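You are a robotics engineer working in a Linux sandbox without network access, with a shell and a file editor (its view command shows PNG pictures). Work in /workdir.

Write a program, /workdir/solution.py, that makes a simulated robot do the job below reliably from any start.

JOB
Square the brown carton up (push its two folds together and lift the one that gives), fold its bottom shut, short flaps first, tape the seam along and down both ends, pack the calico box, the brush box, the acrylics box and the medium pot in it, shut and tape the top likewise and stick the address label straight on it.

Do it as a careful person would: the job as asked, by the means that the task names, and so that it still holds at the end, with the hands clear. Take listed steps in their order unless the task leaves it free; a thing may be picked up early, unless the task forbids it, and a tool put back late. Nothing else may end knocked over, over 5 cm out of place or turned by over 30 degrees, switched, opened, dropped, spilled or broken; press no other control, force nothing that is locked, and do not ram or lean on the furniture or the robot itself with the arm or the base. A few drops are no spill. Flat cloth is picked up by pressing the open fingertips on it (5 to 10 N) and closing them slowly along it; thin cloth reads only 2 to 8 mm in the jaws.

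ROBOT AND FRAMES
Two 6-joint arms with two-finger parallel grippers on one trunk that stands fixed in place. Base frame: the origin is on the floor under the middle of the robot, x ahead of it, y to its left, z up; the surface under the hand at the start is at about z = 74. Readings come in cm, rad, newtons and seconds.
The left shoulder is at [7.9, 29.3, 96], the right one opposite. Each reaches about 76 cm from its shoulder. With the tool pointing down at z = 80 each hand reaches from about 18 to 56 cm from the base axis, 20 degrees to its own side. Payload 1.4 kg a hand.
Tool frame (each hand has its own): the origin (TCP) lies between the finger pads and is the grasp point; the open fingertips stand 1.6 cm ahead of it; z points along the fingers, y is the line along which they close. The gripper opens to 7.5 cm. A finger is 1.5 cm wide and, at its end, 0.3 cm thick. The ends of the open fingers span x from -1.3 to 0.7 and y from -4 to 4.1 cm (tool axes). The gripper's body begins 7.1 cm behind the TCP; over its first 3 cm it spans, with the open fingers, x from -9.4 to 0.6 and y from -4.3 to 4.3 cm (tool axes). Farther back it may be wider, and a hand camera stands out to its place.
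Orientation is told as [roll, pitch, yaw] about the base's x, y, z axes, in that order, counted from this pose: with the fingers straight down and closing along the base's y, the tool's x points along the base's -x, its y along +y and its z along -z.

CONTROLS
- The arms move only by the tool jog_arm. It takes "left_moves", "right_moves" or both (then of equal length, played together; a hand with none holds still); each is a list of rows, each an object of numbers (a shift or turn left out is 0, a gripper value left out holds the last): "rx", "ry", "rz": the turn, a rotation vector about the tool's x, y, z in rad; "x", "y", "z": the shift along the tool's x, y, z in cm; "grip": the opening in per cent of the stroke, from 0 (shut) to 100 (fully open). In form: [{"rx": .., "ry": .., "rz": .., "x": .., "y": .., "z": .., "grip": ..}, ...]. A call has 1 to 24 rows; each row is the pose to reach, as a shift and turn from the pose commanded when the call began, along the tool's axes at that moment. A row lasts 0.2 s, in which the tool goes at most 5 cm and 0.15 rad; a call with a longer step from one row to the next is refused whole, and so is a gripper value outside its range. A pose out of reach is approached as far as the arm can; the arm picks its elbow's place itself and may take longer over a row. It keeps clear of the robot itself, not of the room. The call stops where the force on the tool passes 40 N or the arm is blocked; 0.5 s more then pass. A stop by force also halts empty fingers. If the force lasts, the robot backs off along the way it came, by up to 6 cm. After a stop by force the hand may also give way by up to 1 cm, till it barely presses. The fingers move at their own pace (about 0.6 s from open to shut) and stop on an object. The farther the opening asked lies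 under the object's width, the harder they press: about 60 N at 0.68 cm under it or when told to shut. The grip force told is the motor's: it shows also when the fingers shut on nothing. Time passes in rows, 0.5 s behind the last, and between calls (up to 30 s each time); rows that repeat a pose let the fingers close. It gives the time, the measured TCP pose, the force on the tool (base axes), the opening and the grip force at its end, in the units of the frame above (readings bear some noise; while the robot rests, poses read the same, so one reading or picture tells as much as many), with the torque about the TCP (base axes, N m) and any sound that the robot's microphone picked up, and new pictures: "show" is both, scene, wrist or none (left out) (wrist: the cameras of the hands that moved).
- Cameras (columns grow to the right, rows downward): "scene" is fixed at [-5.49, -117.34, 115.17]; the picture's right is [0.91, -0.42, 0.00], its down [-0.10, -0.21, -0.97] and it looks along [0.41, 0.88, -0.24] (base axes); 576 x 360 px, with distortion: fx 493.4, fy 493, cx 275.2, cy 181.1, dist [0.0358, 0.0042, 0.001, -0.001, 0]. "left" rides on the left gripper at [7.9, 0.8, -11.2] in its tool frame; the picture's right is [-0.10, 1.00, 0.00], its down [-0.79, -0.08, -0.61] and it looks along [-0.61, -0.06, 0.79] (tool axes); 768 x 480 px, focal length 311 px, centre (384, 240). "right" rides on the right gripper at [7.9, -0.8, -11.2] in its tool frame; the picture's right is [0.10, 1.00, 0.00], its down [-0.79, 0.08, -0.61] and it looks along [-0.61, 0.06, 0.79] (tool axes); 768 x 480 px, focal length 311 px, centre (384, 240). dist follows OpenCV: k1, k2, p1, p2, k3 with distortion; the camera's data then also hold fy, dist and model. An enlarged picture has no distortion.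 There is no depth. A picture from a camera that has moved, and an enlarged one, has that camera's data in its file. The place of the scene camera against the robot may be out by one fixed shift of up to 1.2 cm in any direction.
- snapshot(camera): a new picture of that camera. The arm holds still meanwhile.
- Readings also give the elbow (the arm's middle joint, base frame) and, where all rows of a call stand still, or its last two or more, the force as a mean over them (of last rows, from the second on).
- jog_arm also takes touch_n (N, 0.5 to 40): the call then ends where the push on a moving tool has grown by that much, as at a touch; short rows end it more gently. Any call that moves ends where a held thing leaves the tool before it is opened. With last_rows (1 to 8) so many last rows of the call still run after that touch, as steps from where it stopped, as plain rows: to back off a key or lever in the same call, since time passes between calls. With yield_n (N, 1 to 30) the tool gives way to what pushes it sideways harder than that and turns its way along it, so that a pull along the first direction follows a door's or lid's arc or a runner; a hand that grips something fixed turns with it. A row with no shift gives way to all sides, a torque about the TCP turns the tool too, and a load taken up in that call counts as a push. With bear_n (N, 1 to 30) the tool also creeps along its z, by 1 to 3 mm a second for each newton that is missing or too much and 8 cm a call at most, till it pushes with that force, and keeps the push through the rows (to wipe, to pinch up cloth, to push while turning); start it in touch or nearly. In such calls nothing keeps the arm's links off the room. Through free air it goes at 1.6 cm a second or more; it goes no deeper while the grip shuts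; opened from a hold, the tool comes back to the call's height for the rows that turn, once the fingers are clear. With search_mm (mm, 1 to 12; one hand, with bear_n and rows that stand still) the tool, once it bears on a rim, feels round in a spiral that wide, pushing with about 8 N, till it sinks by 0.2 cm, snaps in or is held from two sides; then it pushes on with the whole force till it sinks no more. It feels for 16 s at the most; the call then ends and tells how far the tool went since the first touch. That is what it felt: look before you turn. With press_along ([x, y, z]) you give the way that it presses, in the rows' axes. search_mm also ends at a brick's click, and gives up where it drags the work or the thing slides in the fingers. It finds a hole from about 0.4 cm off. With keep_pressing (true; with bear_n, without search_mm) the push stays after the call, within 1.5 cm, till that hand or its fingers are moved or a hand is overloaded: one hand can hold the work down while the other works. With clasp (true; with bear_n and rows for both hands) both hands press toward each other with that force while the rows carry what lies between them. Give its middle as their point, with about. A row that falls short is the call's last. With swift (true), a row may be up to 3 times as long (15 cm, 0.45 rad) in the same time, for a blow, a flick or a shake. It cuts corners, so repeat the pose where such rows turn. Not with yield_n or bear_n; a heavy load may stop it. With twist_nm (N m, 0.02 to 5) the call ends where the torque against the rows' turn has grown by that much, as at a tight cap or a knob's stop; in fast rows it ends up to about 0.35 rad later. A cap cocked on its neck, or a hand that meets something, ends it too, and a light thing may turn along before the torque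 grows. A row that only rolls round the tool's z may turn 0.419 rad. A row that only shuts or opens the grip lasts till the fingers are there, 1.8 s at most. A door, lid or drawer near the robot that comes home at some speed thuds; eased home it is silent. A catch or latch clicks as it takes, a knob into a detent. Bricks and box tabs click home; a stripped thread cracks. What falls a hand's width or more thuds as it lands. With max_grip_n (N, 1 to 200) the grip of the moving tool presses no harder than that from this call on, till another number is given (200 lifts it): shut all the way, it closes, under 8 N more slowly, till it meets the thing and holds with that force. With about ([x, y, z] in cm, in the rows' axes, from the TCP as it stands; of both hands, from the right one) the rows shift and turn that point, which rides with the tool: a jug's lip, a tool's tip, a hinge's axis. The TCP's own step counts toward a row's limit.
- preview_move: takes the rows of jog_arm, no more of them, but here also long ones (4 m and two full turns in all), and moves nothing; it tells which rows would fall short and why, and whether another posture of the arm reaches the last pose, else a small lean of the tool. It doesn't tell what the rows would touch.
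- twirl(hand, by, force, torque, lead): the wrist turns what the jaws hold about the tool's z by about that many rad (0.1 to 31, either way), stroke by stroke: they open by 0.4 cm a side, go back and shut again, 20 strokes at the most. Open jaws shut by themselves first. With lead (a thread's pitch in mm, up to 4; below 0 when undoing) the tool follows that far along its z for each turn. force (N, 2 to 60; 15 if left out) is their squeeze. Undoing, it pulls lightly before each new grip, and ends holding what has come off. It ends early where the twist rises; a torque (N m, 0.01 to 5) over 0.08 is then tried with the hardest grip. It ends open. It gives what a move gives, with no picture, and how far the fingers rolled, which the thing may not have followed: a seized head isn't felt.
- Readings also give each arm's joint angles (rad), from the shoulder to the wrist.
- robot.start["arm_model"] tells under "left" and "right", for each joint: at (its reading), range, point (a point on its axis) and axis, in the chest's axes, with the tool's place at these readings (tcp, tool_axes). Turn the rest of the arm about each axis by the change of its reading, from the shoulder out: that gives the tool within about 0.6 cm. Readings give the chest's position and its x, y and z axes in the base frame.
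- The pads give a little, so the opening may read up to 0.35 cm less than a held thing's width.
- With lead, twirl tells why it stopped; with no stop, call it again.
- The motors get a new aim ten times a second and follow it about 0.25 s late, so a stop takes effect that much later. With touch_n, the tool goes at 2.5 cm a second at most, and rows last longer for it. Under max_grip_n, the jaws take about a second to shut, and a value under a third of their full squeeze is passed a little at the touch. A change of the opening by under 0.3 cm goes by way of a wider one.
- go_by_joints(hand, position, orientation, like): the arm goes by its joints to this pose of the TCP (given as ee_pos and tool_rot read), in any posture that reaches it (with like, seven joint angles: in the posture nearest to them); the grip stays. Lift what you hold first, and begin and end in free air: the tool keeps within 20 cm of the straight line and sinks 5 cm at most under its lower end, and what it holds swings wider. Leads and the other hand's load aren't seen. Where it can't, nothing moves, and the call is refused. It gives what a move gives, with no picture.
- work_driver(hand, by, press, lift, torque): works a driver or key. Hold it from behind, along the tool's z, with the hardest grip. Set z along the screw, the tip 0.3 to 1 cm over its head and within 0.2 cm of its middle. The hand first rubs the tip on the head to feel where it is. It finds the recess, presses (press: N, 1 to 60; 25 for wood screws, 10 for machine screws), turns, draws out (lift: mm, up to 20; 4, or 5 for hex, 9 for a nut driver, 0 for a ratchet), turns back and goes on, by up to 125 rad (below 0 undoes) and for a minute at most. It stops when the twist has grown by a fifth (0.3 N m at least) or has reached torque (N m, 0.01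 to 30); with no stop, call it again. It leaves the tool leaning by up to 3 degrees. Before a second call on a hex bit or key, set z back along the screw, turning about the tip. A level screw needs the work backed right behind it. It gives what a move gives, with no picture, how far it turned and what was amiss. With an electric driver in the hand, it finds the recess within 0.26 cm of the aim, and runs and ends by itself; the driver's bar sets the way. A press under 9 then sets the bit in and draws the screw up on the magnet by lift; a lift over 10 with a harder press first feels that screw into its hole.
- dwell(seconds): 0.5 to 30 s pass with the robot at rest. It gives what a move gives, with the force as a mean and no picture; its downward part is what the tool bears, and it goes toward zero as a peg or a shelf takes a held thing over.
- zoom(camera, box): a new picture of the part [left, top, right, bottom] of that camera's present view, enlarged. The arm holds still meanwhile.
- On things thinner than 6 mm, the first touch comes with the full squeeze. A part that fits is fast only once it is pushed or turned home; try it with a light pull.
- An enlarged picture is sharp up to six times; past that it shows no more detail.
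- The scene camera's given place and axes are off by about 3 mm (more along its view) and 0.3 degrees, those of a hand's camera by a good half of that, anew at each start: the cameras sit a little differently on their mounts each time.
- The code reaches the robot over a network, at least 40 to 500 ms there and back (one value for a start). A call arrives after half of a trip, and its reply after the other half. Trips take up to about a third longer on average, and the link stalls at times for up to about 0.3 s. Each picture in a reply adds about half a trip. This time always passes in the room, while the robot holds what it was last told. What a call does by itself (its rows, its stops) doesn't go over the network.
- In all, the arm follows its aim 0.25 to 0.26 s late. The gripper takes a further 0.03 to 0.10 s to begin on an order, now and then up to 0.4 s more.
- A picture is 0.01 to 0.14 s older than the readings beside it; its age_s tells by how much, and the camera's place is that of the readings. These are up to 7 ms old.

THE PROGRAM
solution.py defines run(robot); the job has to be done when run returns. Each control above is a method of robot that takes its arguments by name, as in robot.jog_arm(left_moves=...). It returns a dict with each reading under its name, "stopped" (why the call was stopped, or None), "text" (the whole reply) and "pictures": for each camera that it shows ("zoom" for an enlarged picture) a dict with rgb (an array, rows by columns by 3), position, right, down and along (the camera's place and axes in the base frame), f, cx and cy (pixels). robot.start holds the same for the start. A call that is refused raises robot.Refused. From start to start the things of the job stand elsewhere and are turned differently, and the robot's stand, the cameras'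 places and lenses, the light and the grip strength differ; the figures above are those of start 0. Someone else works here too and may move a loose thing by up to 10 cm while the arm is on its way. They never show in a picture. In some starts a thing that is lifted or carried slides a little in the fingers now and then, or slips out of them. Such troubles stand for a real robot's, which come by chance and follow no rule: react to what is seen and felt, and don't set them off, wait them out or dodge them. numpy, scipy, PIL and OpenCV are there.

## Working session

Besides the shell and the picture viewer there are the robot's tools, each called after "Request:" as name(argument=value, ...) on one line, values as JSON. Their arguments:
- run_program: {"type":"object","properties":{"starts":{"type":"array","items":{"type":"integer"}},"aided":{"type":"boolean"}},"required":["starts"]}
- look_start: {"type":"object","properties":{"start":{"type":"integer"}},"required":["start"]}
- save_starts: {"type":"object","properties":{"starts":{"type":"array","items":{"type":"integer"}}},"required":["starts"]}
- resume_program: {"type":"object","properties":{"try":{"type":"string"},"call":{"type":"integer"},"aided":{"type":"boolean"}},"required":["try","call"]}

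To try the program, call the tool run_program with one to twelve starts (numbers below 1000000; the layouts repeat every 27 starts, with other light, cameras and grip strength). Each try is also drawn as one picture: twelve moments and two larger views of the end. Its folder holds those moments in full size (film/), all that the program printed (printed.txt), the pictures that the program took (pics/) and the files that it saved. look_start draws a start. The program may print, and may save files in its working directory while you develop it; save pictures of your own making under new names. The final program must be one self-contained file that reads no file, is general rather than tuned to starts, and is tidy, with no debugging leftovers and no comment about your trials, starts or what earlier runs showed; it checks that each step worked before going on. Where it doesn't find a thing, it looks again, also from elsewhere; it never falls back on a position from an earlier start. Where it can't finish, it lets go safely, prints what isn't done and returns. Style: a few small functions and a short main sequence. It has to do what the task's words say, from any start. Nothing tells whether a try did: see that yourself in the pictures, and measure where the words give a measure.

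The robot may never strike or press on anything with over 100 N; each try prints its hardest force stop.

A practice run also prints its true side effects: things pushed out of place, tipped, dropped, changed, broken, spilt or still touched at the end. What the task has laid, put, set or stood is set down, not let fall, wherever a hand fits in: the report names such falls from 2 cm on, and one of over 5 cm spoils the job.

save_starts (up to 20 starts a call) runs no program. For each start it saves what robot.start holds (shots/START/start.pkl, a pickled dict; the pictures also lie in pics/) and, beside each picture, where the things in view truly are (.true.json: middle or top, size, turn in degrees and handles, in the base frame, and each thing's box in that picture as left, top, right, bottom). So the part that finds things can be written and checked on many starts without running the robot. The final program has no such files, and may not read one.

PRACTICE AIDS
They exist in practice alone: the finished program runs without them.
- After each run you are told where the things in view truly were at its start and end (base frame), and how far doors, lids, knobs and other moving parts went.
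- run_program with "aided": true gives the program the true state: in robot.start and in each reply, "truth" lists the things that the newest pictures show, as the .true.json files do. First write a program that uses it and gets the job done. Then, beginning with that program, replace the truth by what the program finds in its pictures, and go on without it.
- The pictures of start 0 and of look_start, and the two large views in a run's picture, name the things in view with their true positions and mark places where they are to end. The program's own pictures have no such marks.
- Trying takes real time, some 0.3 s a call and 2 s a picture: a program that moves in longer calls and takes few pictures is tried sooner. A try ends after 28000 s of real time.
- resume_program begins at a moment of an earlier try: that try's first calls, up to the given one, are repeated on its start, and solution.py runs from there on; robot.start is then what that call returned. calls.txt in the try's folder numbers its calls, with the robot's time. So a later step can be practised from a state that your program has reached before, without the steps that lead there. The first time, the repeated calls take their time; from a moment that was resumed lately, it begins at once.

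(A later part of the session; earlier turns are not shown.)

```bash
cd /workdir && wc -l src/*.py && cat src/a_core.py
```

```text
  430 src/a_core.py
  163 src/b_calib.py
   20 src/c_survey.py
  144 src/d_see.py
  175 src/e_things.py
  181 src/f_bench.py
  210 src/g_square.py
  330 src/h_close.py
  132 src/i_pack.py
   39 src/j_main.py
  136 src/z_dev.py
 1960 total
import contextlib
import itertools
import re

import cv2
import numpy as np
from scipy import sparse
from scipy.optimize import least_squares
from scipy.sparse.csgraph import connected_components
from scipy.spatial.transform import Rotation

HANDS = ('left', 'right')
TABLE = 74.0

# ---------------------------------------------------------------- geometry


def turn(axis, degrees):
    """The pose that turns about x, y or z."""
    i, j = {'x': (1, 2), 'y': (2, 0), 'z': (0, 1)}[axis]
    c, s = np.cos(np.radians(degrees)), np.sin(np.radians(degrees))
    T = np.eye(4)
    T[i, i], T[i, j], T[j, i], T[j, j] = c, -s, s, c
    return T


def shift(x=0.0, y=0.0, z=0.0):
    T = np.eye(4)
    T[:3, 3] = x, y, z
    return T


def pose(position, R):
    T = shift(*position)
    T[:3, :3] = R
    return T


def inv(T):
    return pose(-T[:3, :3].T @ T[:3, 3], T[:3, :3].T)


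def apply(T, points):
    return np.asarray(points, float) @ T[:3, :3].T + T[:3, 3]


def unit(v):
    return np.asarray(v, float) / np.linalg.norm(v, axis=-1, keepdims=True)


def rotvec(R):
    return Rotation.from_matrix(R[:3, :3]).as_rotvec()


def matrix(vector):
    return cv2.Rodrigues(np.asarray(vector, float))[0]


def blend(A, B, s):
    return pose(A[:3, 3] * (1 - s) + B[:3, 3] * s, matrix(s * rotvec(B @ inv(A))) @ A[:3, :3])


def gap(A, B):
    """Distance (cm) and angle (degrees) between two poses."""
    cosine = (np.trace(A[:3, :3].T @ B[:3, :3]) - 1) / 2
    return np.linalg.norm(A[:3, 3] - B[:3, 3]), np.degrees(np.arccos(np.clip(cosine, -1, 1)))


def wrap(degrees, period=360.0):
    return (degrees + period / 2) % period - period / 2


def heading(v):
    return np.degrees(np.arctan2(v[1], v[0]))


def toward(bearing, dip):
    return (turn('z', bearing) @ turn('y', dip))[:3, 0]


def on_table(x, y, bearing):
    return shift(x, y, TABLE) @ turn('z', bearing)


def lattice(*axes):
    return np.stack(np.meshgrid(*axes, indexing='ij'), -1).reshape(-1, len(axes)).astype(float)


# ---------------------------------------------------------------- the arms

LIMITS = np.array([[-2.583, 3.019], [-1.536, 2.059], [0.56, 3.054],
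                   [-1.536, 1.536], [0.035, 3.107], [-2.059, 2.059]])
FRICTION = np.radians([0.35, 1.1, 0.96, 0.83, 0.72, 0.62])  # how far each motor trails its aim
PLAY = np.radians([0.36, 0.1, 0.06, 0.38, 0.36, 0.87])      # how far each link can trail its motor
LEAD = FRICTION + PLAY * np.tanh(FRICTION / 0.01)
STIFFNESS = np.array([8000, 8000, 8000, 1000, 1000, 1000])  # N cm per rad
TIP = np.array([-0.3, 0.0, 1.6])
EDGE = np.array([0.55, 0.0, 1.6])                           # the end of the fingers' straight edge
DOWN = turn('y', 180)
FREE = np.zeros(3)
UP = np.array([0.0, 0.0, 1.0])
PARK = {'left': [-0.3, -0.5, 1.85, 1.2, 1.57, 0], 'right': [-0.45, -0.35, 1.85, 1.2, 1.57, 0]}


def hull(width):
    """Points on the outside of a hand with its jaws so far open."""
    finger = [[x, width / 2 + y, z] for back, y, z in ((-1, 0.3, 1.6), (-2.9, 0.8, -2), (-6, 1.4, -4.5), (-9.4, 2.1, -7))
              for x in (back, back / 2, 0.6)]
    return np.r_[finger, np.multiply(finger, [1, -1, 1]), lattice((-9.4, -4.4, 0.6), (-4.4, 0, 4.4), (-7.1, -10)),
                 lattice((5, 9.6), (-1.9, 1.9), (-10.4, -12.9)), lattice((-8, -1), (-3.5, 3.5), (-14, -19))]


class Unfinished(Exception):
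    """A step of the job has not worked."""


def require(condition, trouble):
    if not condition:
        raise Unfinished(trouble)


class Arm:
    """One arm's kinematics and what is known of its state."""

    def __init__(self, hand, start):
        self.hand, self.side = hand, 1 if hand == 'right' else -1
        self.base = np.array([6.0, -30.0 * self.side, 96.0])
        self.offset, self.drift = np.zeros(6), np.zeros(3)
        self.hold(None)
        self.read(start)
        self.sent, self.astray = self.motors, False
        self.relax()
        view = start['pictures'][hand]
        axes = Rotation.from_matrix(np.array([view['right'], view['down'], view['along']]).T)
        self.camera = inv(self.fk(self.motors)) @ pose(view['position'], axes.as_matrix())
        self.grey = np.median(view['rgb'][380:450, 250:500], axis=(0, 1))   # the gripper's own colour

    def read(self, reply):
        self.motors = np.delete(reply[self.hand + '_joint angles'], 2)
        self.width = reply[self.hand + '_gripper_width']
        self.force = np.array(reply[self.hand + '_wrist_force'])

    def hold(self, thing, grasp=None):
        self.load, self.grasp, self.tip = thing, grasp, TIP

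    def check_load(self):
        thing = self.load
        if thing and np.abs(self.width - thing.size[1:] + 0.1).min() > 0.6:
            self.hold(None)
            thing.lost = True
            raise Unfinished(f'the {thing.name} is not in the fingers')

    def relax(self):
        """Aim at where the arm is."""
        self.aim, self.goal = self.motors, self.joints
        self.lead, self.bias, self.give = np.zeros((3, 6))
        self.push = np.zeros(3)

    def row(self, aim, width):
        step = inv(self.fk(self.sent)) @ self.fk(aim)
        row = dict(zip(('x', 'y', 'z', 'rx', 'ry', 'rz'), map(float, np.r_[step[:3, 3], rotvec(step)])))
        return row if width is None else dict(row, grip=float(np.clip(width / 0.075, 0, 100)))

    @property
    def joints(self):
        """The true joint angles: the motors', their zero errors and the gears' play."""
        return self.motors + self.offset + PLAY * np.tanh((self.motors - self.sent) / 0.01)

    @property
    def pose(self):
        return self.fk(self.joints)

    @property
    def lag(self):
        return gap(self.pose, self.fk(self.goal))[0]

    def bracing(self, way, share=0.6):
        """Stages in which the hand stays and meets a share of the other hand's sideways push along a way."""
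        return [(self.fk(self.goal), self.push * UP - [share, share, 0] * push) for _, push in way]

    def chain(self, q):
        """The tool's pose, and a point on and the direction of each joint's axis."""
        d, s = np.degrees(q), self.side
        links = [shift(*self.base + self.drift) @ turn('z', s * d[0]), shift(2) @ turn('y', d[1]),
                 shift(z=26.4) @ turn('y', d[2]), shift(-6, 0, 24.5) @ turn('y', d[3]),
                 shift(z=7.4) @ turn('x', s * (d[4] - 90)), turn('z', s * d[5])]
        frames = np.array(list(itertools.accumulate(links, np.matmul)))
        axes = frames[range(6), :3, [2, 1, 1, 1, 0, 2]] * np.array([s, 1, 1, 1, s, s])[:, None]
        return frames[5] @ shift(4.4, 0, 16.63), frames[:, :3, 3], axes

    def fk(self, q):
        return self.chain(q)[0]

    def ik(self, T):
        """Joint angles for a pose, and the room (rad) left to the nearest limit."""
        wrist = apply(T, [-4.4, 0, -16.63]) - self.base - self.drift
        yaw = np.arctan2(wrist[1], wrist[0])
        R = (turn('z', -np.degrees(yaw)) @ T)[:3, :3]
        pitch = np.arctan2(R[0, 2], R[2, 2]) % (2 * np.pi)
        bend = -np.arcsin(np.clip(R[1, 2], -1, 1))
        roll = np.arctan2(R[1, 0], R[1, 1])
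        r = np.hypot(*wrist[:2]) - 2 - 7.4 * np.sin(pitch)
        z = wrist[2] - 7.4 * np.cos(pitch)
        upper, fore, crook = 26.4, np.hypot(24.5, 6), np.arctan2(6, 24.5)
        cosine = (r * r + z * z - upper ** 2 - fore ** 2) / (2 * upper * fore)
        elbow = np.arccos(np.clip(cosine, -1, 1))
        lift = np.arctan2(r, z) - np.arctan2(fore * np.sin(elbow), upper + fore * np.cos(elbow))
        q = np.array([self.side * yaw, lift, elbow + crook, pitch - lift - elbow - crook,
                      np.pi / 2 + self.side * bend, self.side * roll])
        motors = q - self.offset
        room = min(np.min(motors - LIMITS[:, 0]), np.min(LIMITS[:, 1] - motors))
        return q, room - 3 * max(cosine - 1, 0)

    def outline(self, T, width):
        """Points on the outside of the hand, its wrist motor and the forearm at a pose."""
        _, points, axes = self.chain(self.ik(T)[0])
        spine = np.r_[[points[4] - 6.5 * self.side * axes[4]], np.linspace(points[2], points[3], 5)]
        return np.r_[apply(T, hull(width)), np.concatenate(spine[:, None] + lattice(*[(-3, 3)] * 3))]

    def body_room(self, T):
        """How far the arm keeps from the robot's trunk and from the beam under its shoulders."""
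        x, y, z = self.outline(T, 7.5).T
        return min(np.hypot(x, y).min() - 7, np.hypot(np.maximum(x - 11, 0), np.maximum(z - 90, 0)).min())

    def extent(self):
        """Points on the outside of the hand and of its load, in the tool's frame."""
        return np.r_[hull(self.width), apply(inv(self.grasp), self.load.foot())] if self.load else hull(self.width)

    def vantage(self, target, distance, slope=85, bearing=None):
        """The posture in which the camera sees a point from a distance, as near to that slope as it can."""
        facing = shift(*target) @ turn('z', heading(target - self.base) if bearing is None else bearing)
        sight = self.camera @ turn('x', 15) @ turn('z', -90) @ shift(z=distance)
        options = []
        for dip, roll in itertools.product(range(20, 95, 5), (0, 45, -45, 90, -90)):
            T = facing @ turn('y', 90 + dip) @ turn('z', roll) @ inv(sight)
            q, room = self.ik(T)
            options.append((300 * min(room, 0.08) + 10 * min(self.body_room(T), 6) - abs(dip - slope), q))
        return max(options, key=lambda option: option[0])[1]

    def within_reach(self, T, room=0.05):
        """A pose, turned outward about the tip as far as the reach demands."""
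        tip = apply(T, self.tip)
        axis = unit(np.cross(T[:3, 2], tip - self.base))
        leans = [0] if self.ik(T)[1] > room else np.arange(0, 0.9, 0.025)
        options = {lean: pose(tip, matrix(lean * axis)) @ shift(*-tip) @ T for lean in leans}
        return options[max(leans, key=lambda lean: min(self.ik(options[lean])[1], room) - 0.5 * lean)]

    def posture(self, end):
        """The joint angles nearest to a pose, or to other joint angles, within the limits."""
        return np.clip(self.ik(self.within_reach(end))[0] if np.ndim(end) == 2 else end, *LIMITS.T + self.offset)

    def route(self, end, over):
        """Postures that take the hand and its load up to a height over the table, across and down to an end."""
        def raised(q, share=1.0):
            T, rise = self.fk(q), 0
            for _ in range(2):
                rise += max(TABLE + over - apply(self.fk(self.posture(shift(z=rise) @ T)), extent)[:, 2].min(), 0)
            return self.posture(shift(z=share * rise) @ T) if share * rise > 0 else q
        end, shares, extent = self.posture(end), (0, 0.2, 0.4, 0.7), self.extent()
        return np.array([raised(self.goal, s) for s in shares] + [raised(q) for q in np.linspace(self.goal, end, 7)]
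                        + [raised(end, s) for s in shares[::-1]])

    def stages(self, way):
        """The (pose, push) pairs of a way, from the present goal on."""
        stages = [(self.fk(self.goal), self.push)]
        for stage in way if isinstance(way, list) else [way]:
            T, push = stage if isinstance(stage, tuple) else (stage, stages[-1][1])
            stages.append((T, np.array(push, float)))
        return stages

    def aim_for(self, q, push):
        """The motors' aim that takes the joints on to q against their friction."""
        self.push = push
        give = self.strain(q)
        self.lead = np.clip(self.lead + 4 * (q - self.goal) + give - self.give, -LEAD, LEAD)
        self.goal, self.give = q, give
        aim = q - self.offset + self.lead + self.bias + give
        return np.clip(aim, LIMITS[:, 0] + 0.01, LIMITS[:, 1] - 0.01)

    def strain(self, q):
        """How far the soft joints give under the load and under the push that the tip is to exert."""
        T, points, axes = self.chain(q)
        torques = np.cross(axes, apply(T, self.tip) - points) @ self.push
        if self.load:
            middle = apply(T @ inv(self.grasp), self.load.solids[-1].mean(0))
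            torques += np.cross(axes, middle - points)[:, 2] * self.load.weight
        return torques / STIFFNESS

    def felt(self):
        """The push that the tip exerts, told by how far the joints are off their aims."""
        T, points, axes = self.chain(self.joints)
        give = np.cross(axes, apply(T, self.tip) - points) / STIFFNESS[:, None]
        extra = self.sent - self.motors - self.strain(self.joints) - self.lead * FRICTION / LEAD
        return self.push + np.linalg.lstsq(give / FRICTION[:, None], extra / FRICTION, rcond=None)[0]


class Rig:
    """Moves the hands along paths of true poses and takes pictures."""

    def __init__(self, robot):
        self.robot = robot
        self.arms = {hand: Arm(hand, robot.start) for hand in HANDS}
        self.left, self.right = self.arms['left'], self.arms['right']
        self.reply = robot.start

    def free_arms(self):
        return [arm for arm in self.arms.values() if not (arm.load or arm.push.any())]

    def play(self, aims, grips=None, **options):
        """Run rows of motor aims, with jaw widths spread over them."""
        count = max(map(len, aims.values()))
        rows = [{hand: [aims[hand][i] if hand in aims else arm.aim, None] for hand, arm in self.arms.items()}
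                for i in range(count)]
        for hand, widths in (grips or {}).items():
            widths = np.atleast_1d(widths)
            for row, s in zip(rows, np.linspace(0, 1, count)):
                row[hand][1] = np.interp(s, np.linspace(0, 1, len(widths)), widths)
        for hand, arm in self.arms.items():
            arm.aim = rows[-1][hand][0]
        interruptions = 0
        while rows:
            rows = self.subdivide(self.subdivide(rows))
            hands = [hand for hand, arm in self.arms.items() if hand in aims or np.any(arm.sent != arm.aim)]
            stopped = self.send(rows[:24], hands, **options)
            done = re.search(r'row (\d+)', stopped)
            rows = rows[min(int(done[1]) if done else 24, len(rows)) - ('left the tool' in stopped):]
            interruptions += bool(stopped)
            strained = 'blocked' in stopped and len(self.free_arms()) < 2
            require(interruptions < 10 and (strained or re.search('^$|left the tool|out of reach', stopped)), stopped)

    def send(self, rows, hands, **options):
        """Run rows in one call; tells what cut them short, if anything did."""
        moves = {hand + '_moves': [self.arms[hand].row(*row[hand]) for row in rows] for hand in hands}
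        self.reply = self.robot.jog_arm(**moves, **options)
        stopped, short = self.reply['stopped'], re.findall('out of reach.*', self.reply['text'])
        for hand, arm in self.arms.items():
            arm.read(self.reply)
            arm.sent = arm.motors if stopped else rows[-1][hand][0]
            arm.astray = not stopped and (arm.astray or short and hand in hands)
            if arm.astray:
                self.anchor(arm)
        for arm in self.arms.values():
            arm.check_load()
        return stopped or ' '.join(short)

    def anchor(self, arm):
        """Rows that fall short leave the commanded pose unknown: make it the measured one."""
        arm.sent = arm.motors + arm.give + arm.lead / 2
        position, orientation, like = (self.reply[arm.hand + key] for key in ('_ee_pos', '_tool_rot', '_joint angles'))
        with contextlib.suppress(self.robot.Refused):
            self.robot.go_by_joints(hand=arm.hand, position=position, orientation=orientation, like=like)
            arm.sent, arm.astray = arm.motors, False

    def subdivide(self, rows):
        """Split rows that are longer than the controller allows."""
        short, last = [], {hand: arm.sent for hand, arm in self.arms.items()}
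        for row in rows:
            gaps = [gap(arm.fk(last[hand]), arm.fk(row[hand][0])) for hand, arm in self.arms.items()]
            n = int(np.max(np.array(gaps) / [4.6, 7.9])) + 1
            short += [{hand: [q + (last[hand] - q) * i / n, width] for hand, (q, width) in row.items()}
                      for i in reversed(range(n))]
            last = {hand: row[hand][0] for hand in row}
        return short

    def run_joints(self, paths, grips=None, hold=1, **options):
        aims = {hand: [self.arms[hand].aim_for(*step) for step in path] for hand, path in paths.items()}
        self.play({hand: a + a[-1:] * hold for hand, a in aims.items()}, grips, **options)

    def move(self, left=None, right=None, speed=15.0, **options):
        """Straight moves through a stage or a list of stages; two lists run in step.

        A stage is a pose, or a pose and the push that the tip is to exert there."""
        ways = {hand: self.arms[hand].stages(way) for hand, way in zip(HANDS, (left, right)) if way is not None}
        paths = {hand: [] for hand in ways}
        for k in range(1, max(map(len, ways.values()))):
            legs = {hand: way[k - 1] + way[k] for hand, way in ways.items()}
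            sizes = np.array([(*gap(A, B), np.linalg.norm(b - a)) for A, a, B, b in legs.values()])
            n = int(np.max(sizes / [0.2 * speed, min(7.0, 0.8 * speed), 2.1])) + 1
            for (hand, (A, a, B, b)), s in itertools.product(legs.items(), np.arange(1, n + 1) / n):
                paths[hand].append((self.arms[hand].posture(blend(A, B, s)), a + s * (b - a)))
        self.run_joints(paths, **options)

    def swing(self, left=None, right=None, over=0.0, **options):
        """Moves by the joints to poses or joint angles, keeping so high over the table on the way."""
        routes = {hand: self.arms[hand].route(end, over) for hand, end in zip(HANDS, (left, right)) if end is not None}
        steps = {hand: np.abs(np.diff(route, axis=0)).max(1) for hand, route in routes.items()}
        gone = {hand: np.r_[0, np.cumsum(step + np.minimum(step, 0.04))] for hand, step in steps.items()}
        shares = np.sin(np.linspace(0, np.pi / 2, int(max(g[-1] for g in gone.values()) / 0.22) + 3)[1:]) ** 2
        paths = {hand: np.transpose([np.interp(shares * gone[hand][-1], gone[hand], joint) for joint in route.T])
                 for hand, route in routes.items()}
        for hand in paths:
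            self.arms[hand].bias = np.zeros(6)
        self.run_joints({hand: [(q, FREE) for q in path] for hand, path in paths.items()}, **options)

    def settle(self, *hands, within=0.2, tries=3):
        """Correct what friction and load leave between the hands and their goals."""
        for _ in range(tries):
            aims = {}
            for hand in hands:
                arm = self.arms[hand]
                distance, angle = gap(arm.pose, arm.fk(arm.goal))
                if distance > within or angle > 6 * within:
                    miss = arm.goal - arm.joints
                    least = np.where(miss * arm.lead > 0, 0.002, 0.004)
                    miss[(np.abs(miss) < least) | (np.abs(arm.aim[:, None] - LIMITS).min(1) < 0.011)] = 0
                    arm.lead = np.where(miss * arm.lead < 0.8 * np.abs(miss) * LEAD, 0.8 * np.sign(miss) * LEAD, arm.lead)
                    arm.bias = arm.bias + 0.8 * miss
                    aims[hand] = [arm.aim_for(arm.goal, arm.push)] * 2
            if not aims:
                return
            self.play(aims)

    def grip(self, force=200, **widths):
        self.play({hand: [self.arms[hand].aim] * 2 for hand in widths}, widths, max_grip_n=force)

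    def look(self, hand):
        """A picture from a hand's camera, with the other hand masked where it presses on something."""
        view = View(self.robot.snapshot(camera=hand)['pictures'][hand], self.arms.get(hand))
        for arm in self.arms.values():
            if arm.push.any():
                points = hull(arm.width)
                paint(view.free, view.project(apply(arm.pose, points[points[:, 0] < 1])), 0)
        return view


def hand_at(point, along, camera_side, own=TIP):
    """The tool pose with its own point at a point, the fingers along one way and the camera on another side."""
    z = unit(along)
    y = unit(np.cross(z, camera_side))
    return pose(point, np.c_[np.cross(y, z), y, z]) @ shift(*-np.asarray(own))
```

```bash
cd /workdir && cat src/f_bench.py src/g_square.py
```

```text
# ---------------------------------------------------------------- the bench: looking, finding room and carrying

class Bench:
    """The things on the table, and where there is room between them."""
    CORNER = np.array([0, -90, TABLE])

    def __init__(self, rig):
        views = survey(rig)
        self.rig, self.carton, self.gun, self.label, self.goods = rig, Carton(), Gun(), Label(), goods()
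        self.things = [self.carton, self.gun, self.label] + self.goods
        for thing in [thing for thing in self.things if not thing.find(views, 50)]:
            self.locate(thing)
        self.gun_place = self.gun.values.copy()
        votes, seen = chart(views, ['table'], shift(*self.CORNER), (100, 150), 1)
        self.bare = np.uint8(votes > 0.3 * seen + 0.2)
        for thing in self.things:
            paint(self.bare, (apply(thing.pose, thing.foot()) - self.CORNER)[:, :2], 1)
        self.bare = cv2.erode(cv2.dilate(cv2.medianBlur(self.bare, 3), np.ones((13, 13))), np.ones((15, 15)))

    @property
    def stand(self):
        """Where the carton is to stand; its low top needs more room from the robot's body than its bottom."""
        return self.site + 2 * toward(self.site[2], 0) * (self.carton.stance > BOTTOM_UP)

    def travel(self, left=None, right=None, jaws=(None, None)):
        """Take the hands over all things to poses or postures, and set their jaws on the way."""
        top = max(solid[:, 2].max() for thing in self.things for solid in thing.bulk())
        grips = {hand: np.repeat([arm.width, width], 2)
                 for (hand, arm), width in zip(self.rig.arms.items(), jaws) if width is not None}
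        self.rig.swing(left, right, over=top + 2.5, grips=grips, hold=3)

    def visit(self, arm, end, width=7.5):
        """Take one hand somewhere, and the other out of its way."""
        ends = {other.hand: PARK[other.hand] for other in self.rig.free_arms()}
        self.travel(**{**ends, arm.hand: end}, jaws=[width if hand == arm.hand else None for hand in HANDS])

    def look_at(self, arm, *vantage):
        self.visit(arm, arm.vantage(*vantage))
        self.view = self.rig.look(arm.hand)
        return self.view

    def locate(self, thing, *forms, looks=1):
        """Look at a thing; where it is not seen, look again from elsewhere."""
        target = thing.pose[:3, 3] + UP * thing.bulk()[0][:, 2].max() * 0.7
        arms, views = sorted(self.rig.free_arms(), key=lambda arm: np.linalg.norm(arm.base - target)), []
        for k, (arm, reach) in enumerate(((arms[0], 12), (arms[-1], 20), (arms[0], 50))):
            back = k + 2 * (self.rig.right not in arms)
            views.append(self.look_at(arm, target, (36, 42, 46, 48, 46)[back], (60, 50, 40, 45, 30)[back]))
            if len(views) >= looks and thing.find(views, reach, *forms):
                return thing.pose
        raise Unfinished(f'the {thing.name} is not to be found')

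    def clearance(self, points, ignored):
        return min(thing.distance(points) for thing in self.others(ignored))

    def others(self, thing):
        return [other for other in self.things if other is not thing]

    def places(self, thing, wish, turns, others, margin=1.5, reach=30):
        """Places on the bare table that keep clear of others, the nearest to the wished one first."""
        steps = np.arange(-reach, reach + 1, 1.5)
        changes, foot = lattice(steps, steps, turns), thing.foot()
        for values in wish + changes[np.argsort(np.linalg.norm(changes * [1, 1, 0.15], axis=1))]:
            points = apply(on_table(*values), foot)
            columns, rows = np.clip((points - self.CORNER)[:, :2].round(), 0, [99, 149]).astype(int).T
            if self.bare[rows, columns].all() and all(other.distance(points) > margin for other in others):
                yield values

    def holds(self, thing, T, arms, styles):
        """The arms and styles of grasp that can take a thing at a pose, best first, each with its cost."""
        options = []
        for arm, (style, cost) in itertools.product(arms, styles.items()):
            tool = T @ thing.grasp(*style)
            if reaches(arm, tool):
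                hand = np.r_[arm.outline(tool, thing.size[1] + 1.6), apply(tool, hull(7.5) - 9 * UP)]
                room = min(self.clearance(hand, thing), self.carton.distance(hand) - 0.8)
                options.append((cost + 8 * max(1 - room, 0) + 0.2 * abs(arm.ik(tool)[0][5]), arm, style))
        return sorted(options, key=lambda option: option[0])

    def plan(self, thing, places):
        """An arm and a grasp that take a thing to one of the first places, or None."""
        options = self.holds(thing, thing.pose, self.rig.free_arms(), thing.styles())
        options = [(arm, thing.grasp(*style)) for cost, arm, style in options if cost < options[0][0] + 4][:60]
        for place in itertools.islice(places, 400):
            for arm, grasp in options:
                T = on_table(*place) @ grasp
                if reaches(arm, T, 6) and self.clearance(arm.outline(T, thing.size[1] + 2), thing) > 1.2:
                    return arm, grasp, place
        return None


def reaches(arm, T, room=4.5):
    farther = shift(*toward(heading(T[:3, 3] - arm.base), 0) + 4 * UP)
    return arm.ik(T)[1] > 0.05 and arm.ik(farther @ T)[1] > -0.03 and arm.body_room(T) > room


def take(bench, thing, arm, grasp):
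    """Grip a thing after a last look at it."""
    rig, hand, expected = bench.rig, arm.hand, thing.pose
    grasp = shift(z=max(0.5 - apply(grasp, hull(thing.size[1] + 1.6))[:, 2].min(), 0)) @ grasp
    bench.visit(arm, expected @ grasp @ shift(z=-9))
    require(thing.find([rig.look(hand)], 4) and np.all(np.less(gap(expected, thing.pose), (2, 12))),
            f'the {thing.name} is no longer where it was')
    rig.move(**{hand: thing.pose @ grasp @ shift(z=-4)}, grips={hand: thing.size[1] + 1.6}, hold=2)
    rig.settle(hand, tries=2)
    rig.move(**{hand: thing.pose @ grasp}, speed=5)
    rig.settle(hand, within=0.35, tries=1)
    rig.grip(thing.grip_force, **{hand: 0})
    arm.hold(thing, shift(z=arm.pose[2, 3] - TABLE - grasp[2, 3]) @ grasp)
    arm.check_load()


def lift_off(arm, height):
    """The way that eases a hand's push and raises it."""
    return [(shift(z=z) @ arm.fk(arm.goal), FREE) for z in (0, height)]


def let_go(rig, arm, slack):
    width = arm.load.size[1] + slack
    arm.hold(None)
    rig.move(**{arm.hand: (arm.fk(arm.goal), FREE)}, grips={arm.hand: [0, 0, width, width]}, hold=4)
    rig.move(**{arm.hand: lift_off(arm, 5)}, hold=0)


def put_down(bench, arm, place):
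    """Carry the held thing to a place on the table, as low as the other things allow."""
    rig, thing, T = bench.rig, arm.load, on_table(*place) @ arm.grasp
    for lift in (3, 5.5, 10, 20):
        if all(bench.clearance(apply(arm.fk(q), arm.extent()), thing) > 1.6 for q in arm.route(T, lift)[4:-4]):
            break
    rig.swing(**{arm.hand: shift(z=3) @ T}, over=lift)
    rig.move(**{arm.hand: [shift(z=0.8) @ T, shift(z=0.2) @ T, (T, -(0.5 + 0.7 * thing.weight) * UP)]}, speed=8)
    require(place is thing.values or arm.pose[2, 3] < T[2, 3] + 0.9, f'the {thing.name} does not come down')
    let_go(rig, arm, 2)
    thing.values = np.array(place)


def carry(bench, thing, places):
    """Carry a thing to the first of some places that a hand can serve; tells whether there was one."""
    if plan := bench.plan(thing, places):
        arm, grasp, place = plan
        take(bench, thing, arm, grasp)
        put_down(bench, arm, place)
        bench.locate(thing)
    return bool(plan)


def set_aside(bench, thing, kept):
    """Move a thing out of some spaces, toward the left arm."""
    bench.locate(thing)
    wish = np.r_[thing.values[:2] + 8 * unit(bench.rig.left.base[:2] - thing.values[:2]), thing.values[2]]
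    require(carry(bench, thing, bench.places(thing, wish, range(-90, 91, 15), kept + bench.others(thing), 2)),
            f'the {thing.name} cannot be moved out of the way')


def free_hands(bench):
    """Draw the empty hands back and park them, then put down what is held where it came from."""
    rig = bench.rig

    def relax():
        rig.left.relax()
        rig.right.relax()

    def draw_back():
        rig.move(**{arm.hand: [arm.pose] * 4 + [shift(z=1) @ arm.pose @ shift(z=-3)] for arm in rig.free_arms()},
                 grips={arm.hand: arm.width + 1.2 for arm in rig.free_arms()}, speed=6)

    def park():
        bench.travel(**{arm.hand: PARK[arm.hand] for arm in rig.free_arms()})

    def lay_down():
        for arm in rig.arms.values():
            if arm.load:
                put_down(bench, arm, arm.load.values)
    for step in (relax, draw_back, park, lay_down, lay_down, park):
        try:
            step()
        except Unfinished:
            relax()


# ---------------------------------------------------------------- squaring the carton up

def space(xs, ys, at=(0, 0, 0)):
    return Thing('space', [], [block(xs, ys, (0, 9))], values=at)


def relay(bench):
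    """Where the left hand lays things down for the right one."""
    return space((-22, -15), (-2, 15), bench.stand)


def make_room(bench):
    """Choose where the carton is to be squared and where it is to stand, and move the goods out of the way."""
    fixtures = [bench.label, bench.gun]
    mats = bench.places(space((-27, 19), (-7, 13)), (47.5, -22.5, -78), range(-48, 7, 6), fixtures)
    bench.mat = max(itertools.islice(mats, 200), key=lambda place: min(place[0], 47), default=None)
    bench.site = next(bench.places(space((-6, 16), (-7, 12)), (45.7, -15, -42), [0], [bench.label]), None)
    require(bench.mat is not None and bench.site is not None, 'there is no room to work')
    kept = [space((-22.5, 19), (-12.3, 12.3), values) for values in (bench.mat, bench.carton.values[:3])]
    kept.append(space((-13, 17), (-12.3, 12.3), bench.stand))
    for thing in bench.goods:
        if min(room.distance(apply(thing.pose, thing.foot())) for room in kept) < 0.3:
            set_aside(bench, thing, kept + [relay(bench)])


def at_fold(arm, C, point, squeeze=0.0, lift=0.0, tilt=0.0):
    """Shut fingertips beside a point of the lying carton, and their push."""
    along = [tilt + 0.18 - 0.1 * arm.side, 0.25, -1]
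    T = C @ shift(0.3 * arm.side) @ hand_at(point, along, [0, -1, 0])
    return arm.within_reach(T, 0.5), C[:3, :3] @ [-arm.side * squeeze, 0, lift]


def at_folds(rig, *stages):
    """Both hands' ways through stages of (carton's pose, distance from its fold, height, squeeze, lift)."""
    return [[at_fold(arm, C, [arm.side * (18.5 + off), -1, z], *push) for C, off, z, *push in stages]
            for arm in rig.arms.values()]


def span(rig):
    return np.linalg.norm(apply(rig.left.pose, TIP) - apply(rig.right.pose, TIP))


def touch_folds(bench):
    """Take the flat carton between the fingertips; tells whether it is between them."""
    rig, C = bench.rig, bench.carton.pose
    bench.travel(*(way[0][0] for way in at_folds(rig, (C, 1.8, 2.5))), jaws=(0, 0))
    rig.move(*at_folds(rig, (C, 1.8, 0.3), (C, 1.6, 0.3, 0, -4), (C, 0, 0.3, 3, -4), (C, 0, 0.3, 7, -5)), speed=7)
    return span(rig) > 36.3


def slide_flat(bench, place):
    """Slide the flat carton between the fingertips to a place."""
    rig, C, goal = bench.rig, bench.carton.pose, on_table(*place)
    if touch_folds(bench):
        beyond = 1.6 / np.dot(gap(C, goal), [1, 0.2])   # the soft arms trail
        rig.move(*at_folds(rig, *((blend(C, goal, s), 0, 0.3, 6, -2) for s in np.linspace(0, 1 + beyond, 5))), speed=8)
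        bench.carton.values[:3], C = place, goal
    rig.move(*at_folds(rig, (C, 0, 0.5), (C, 1, 1), (C, 1.5, 3)))


def right_fold(angle, y):
    """Where the right fold is, from the middle of the lower wall, when the walls stand at an angle."""
    return np.array([11, y, 0.3]) + 15 * toward(0, -angle)


def push_folds(bench, peak):
    """Push the two folds together, and lift the right one as it gives."""
    rig, B = bench.rig, bench.carton.pose @ shift(-7.5)

    def follow(*steps):
        stop, push = [], []
        for angle, force in steps:
            fold = right_fold(angle, -1)
            stop.append(at_fold(rig.left, B, [-11, -1, 0.3], 0.6 * force, -12, max(angle - 45, 0) / 120))
            squeeze, _, down = force * unit(fold - [-11, -1, 0.3])
            push.append(at_fold(rig.right, B, fold - 0.55 * UP, squeeze, -down))
        return rig.move(stop, push, speed=8)
    if touch_folds(bench):
        follow((2, 9), (2, 18))
        follow((6, peak), (20, peak - 5), (30, 16), (45, 11)); say('45','l','r')
        if span(rig) < 36.3:
            follow((60, 8), (75, 6), (90, 5), (75, 4), (60, 3), (40, 0))
        else:
            follow((20, 8), (2, 6), (2, 0))
    rig.move([at_fold(rig.left, B, [-11 - z / 2, -1, 0.3 + z]) for z in (0, 4)],
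             [at_fold(rig.right, B, [x, -1, 9]) for x in (25, 27)])
    bench.carton.values[:4] = *apply(B, [5.8, 0, 0])[:2], heading(B[:3, 0]), 40


def set_walls(bench, seconds):
    """Pin the carton down by a flap and hold its walls far past square, so that they spring back to square."""
    rig, carton = bench.rig, bench.carton
    angle = carton.values[3]
    B = carton.pose @ shift(-7.5 * np.cos(np.radians(angle)))

    def pin(y, z, press=0):
        return B @ hand_at([-1.5, y, z], [0.55, 0.7, -0.8], [-1, 0, 0]), -press * UP

    def wall(a, off=0.5):
        return at_fold(rig.right, B, right_fold(a, -3) - 2.5 * toward(0, -max(a, 90)) + [off, 0, 0], tilt=-a / 300)
    bench.visit(rig.left, pin(-14, 2)[0], 0)
    rig.move([pin(-10, 1.8), pin(-10, 0.8), pin(-10, 0.9, 9)], speed=8)
    bench.visit(rig.right, wall(angle, 2.5)[0], 0)
    rig.move(right=[wall(a) for a in np.linspace(angle, 139, 11)], speed=10); say('over','l','r')
    rig.robot.dwell(seconds=seconds)
    rig.move(right=[wall(a) for a in np.linspace(130, 80, 5)] + [wall(80, 2)], speed=12)
    rig.move([pin(-10, 0.8), pin(-10.5, 2.5), pin(-14, 3)], speed=8)
    carton.values[:4] = *B[:2, 3], carton.values[2], 90
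    bench.travel(right=PARK['right'])


def square_up(bench):
    carton = bench.carton
    for attempt in range(7):
        C = bench.locate(carton, carton.forms() if attempt else [])
        angle = carton.values[3]
        if angle > 86:
            return
        if angle > 20:
            set_walls(bench, 6)
        elif np.any(np.greater(gap(C, on_table(*bench.mat)), (3, 8))):
            slide_flat(bench, bench.mat)
        else:
            push_folds(bench, 26 + attempt)
    raise Unfinished('the carton does not come square')


def clasp(axis, roll, off=0.0, aside=0.0, force=0.0):
    """Both hands' stages for holding the carton by its ends: two left fingers can roll it on one right finger."""
    left = shift(-11.35 - off) @ turn('x', roll) @ hand_at(FREE, toward(0, 37), -UP, [-1, 0, 1.6])
    right = hand_at([11.35, -aside, 0], [-0.42, 0.75, -0.5], [-0.2, -0.5, -0.75], EDGE + [0, 4.05, 0])
    return (axis @ left, force * axis[:3, 0]), (axis @ right, -force * axis[:3, 0])


def in_step(*pairs):
    return map(list, zip(*pairs))


def lift_carton(bench, pivot, by):
    """Clasp the carton at a pivot, turn its upper side away from the robot by so much, and set it on its stand."""
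    rig, carton, form = bench.rig, bench.carton, bench.carton.values[3:]
    start = carton.axle(pivot)
    bench.travel(*(T for T, _ in clasp(start, 35, 2.2, 6)), jaws=(6.5, 1))
    rig.move(*clasp(start, 35, 2))
    rig.settle(*HANDS, tries=1)
    rig.move(*in_step(clasp(start, 35), clasp(start, 35, force=7)), speed=4, grips=dict(right=[1, 7.5, 7.5])); say('clasp','l','r')
    require(max(rig.left.lag, rig.right.lag) < 2.2, 'the carton is not clasped')
    carton.values = np.r_[bench.stand, carton.turned() if by else form]
    end, roll = carton.axle(apply(turn('x', -by), pivot)), 35 - by
    high = [shift(z=TABLE + 17 - axis[2, 3] if by else 0.5) @ axis for axis in (start, end)]
    rig.move(*in_step(*(clasp(blend(*high, s), 35 - by * s, force=7) for s in np.linspace(0, 1, 10)),
                      clasp(end, roll, force=7)), speed=8); say('down','l','r')
    rig.move(*in_step(clasp(end, roll), clasp(end, roll, 2), clasp(end, roll, 2.2, 9)), speed=6,
             grips=dict(right=[7.5, 7.5, 1, 1, 1]))
    bench.locate(carton, [form])


def pinch_flap(bench, T):
    rig = bench.rig
    bench.visit(rig.left, T @ shift(z=-7), 4.5)
    rig.move(T, speed=10)
    rig.grip(25, left=0); say(f'pinch {rig.left.width}','l')
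    require(rig.left.width > 0.1, 'the long flap is not between the fingers')


def drag_carton(bench):
    """Draw the carton by a long flap to where it is to stand."""
    rig, carton = bench.rig, bench.carton
    grasp = inv(carton.pose) @ astride(carton, LEFT, carton.flaps[LEFT], -4, 5.3, 35)
    pinch_flap(bench, carton.pose @ grasp)
    carton.values[:3] = bench.stand
    rig.move(carton.pose @ grasp, speed=7)
    rig.settle('left'); say('dragged','l')
    rig.grip(left=4.5)
    rig.move(carton.pose @ grasp @ shift(z=-7))
    bench.locate(carton)


def tell_ends_apart(bench):
    """The taped bottom and the open top have the same outline: see which of them is in front or up."""
    carton = bench.carton
    shut = carton.stance < ON_ITS_SIDE
    end = carton.mouth @ shift(z=0 if shut else 7.15)
    view = bench.look_at(bench.rig.right, end[:3, 3], 34, 50, carton.values[2] + 90)
    strip = [tape_contrast(view, end, x) for x in range(-8, 9, 2)]; print('strip',shut,_v(np.array(strip)*100,0)); keep('strip',view)
    if (np.ptp(strip) < 0.45 * min(strip)) != shut:
        middle = apply(carton.body(carton.values), [0, 0, -7.15 if shut else 7.15])
        carton.values = np.r_[middle[:2], carton.values[2:4], [0 if shut else 90] * 4, (carton.stance + 2) % 4]


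def stand_carton(bench, stance):
    """Bring the carton into a stance on the place where it is to stand."""
    carton = bench.carton
    for _ in range(8):
        before, astray = carton.stance, np.any(np.greater(gap(carton.pose, on_table(*bench.stand)), (2.5, 7)))
        if before == FLAT and bench.label.distance(apply(clasp(carton.axle(FREE), 35, 3)[0][0], hull(6.5))) < 2:
            lift_carton(bench, (0, 0, 3.5), 0)
        elif before < stance:
            lift_carton(bench, (0, -1.3, -(before == BOTTOM_UP)), 90)
            if stance == UPRIGHT and carton.stance == before:
                tell_ends_apart(bench)
        elif astray and carton.flaps[LEFT] < 70:
            drag_carton(bench)
        elif astray and stance == BOTTOM_UP:
            lift_carton(bench, FREE, 0)
        else:
            return
    raise Unfinished('the carton does not stand as it should')
```

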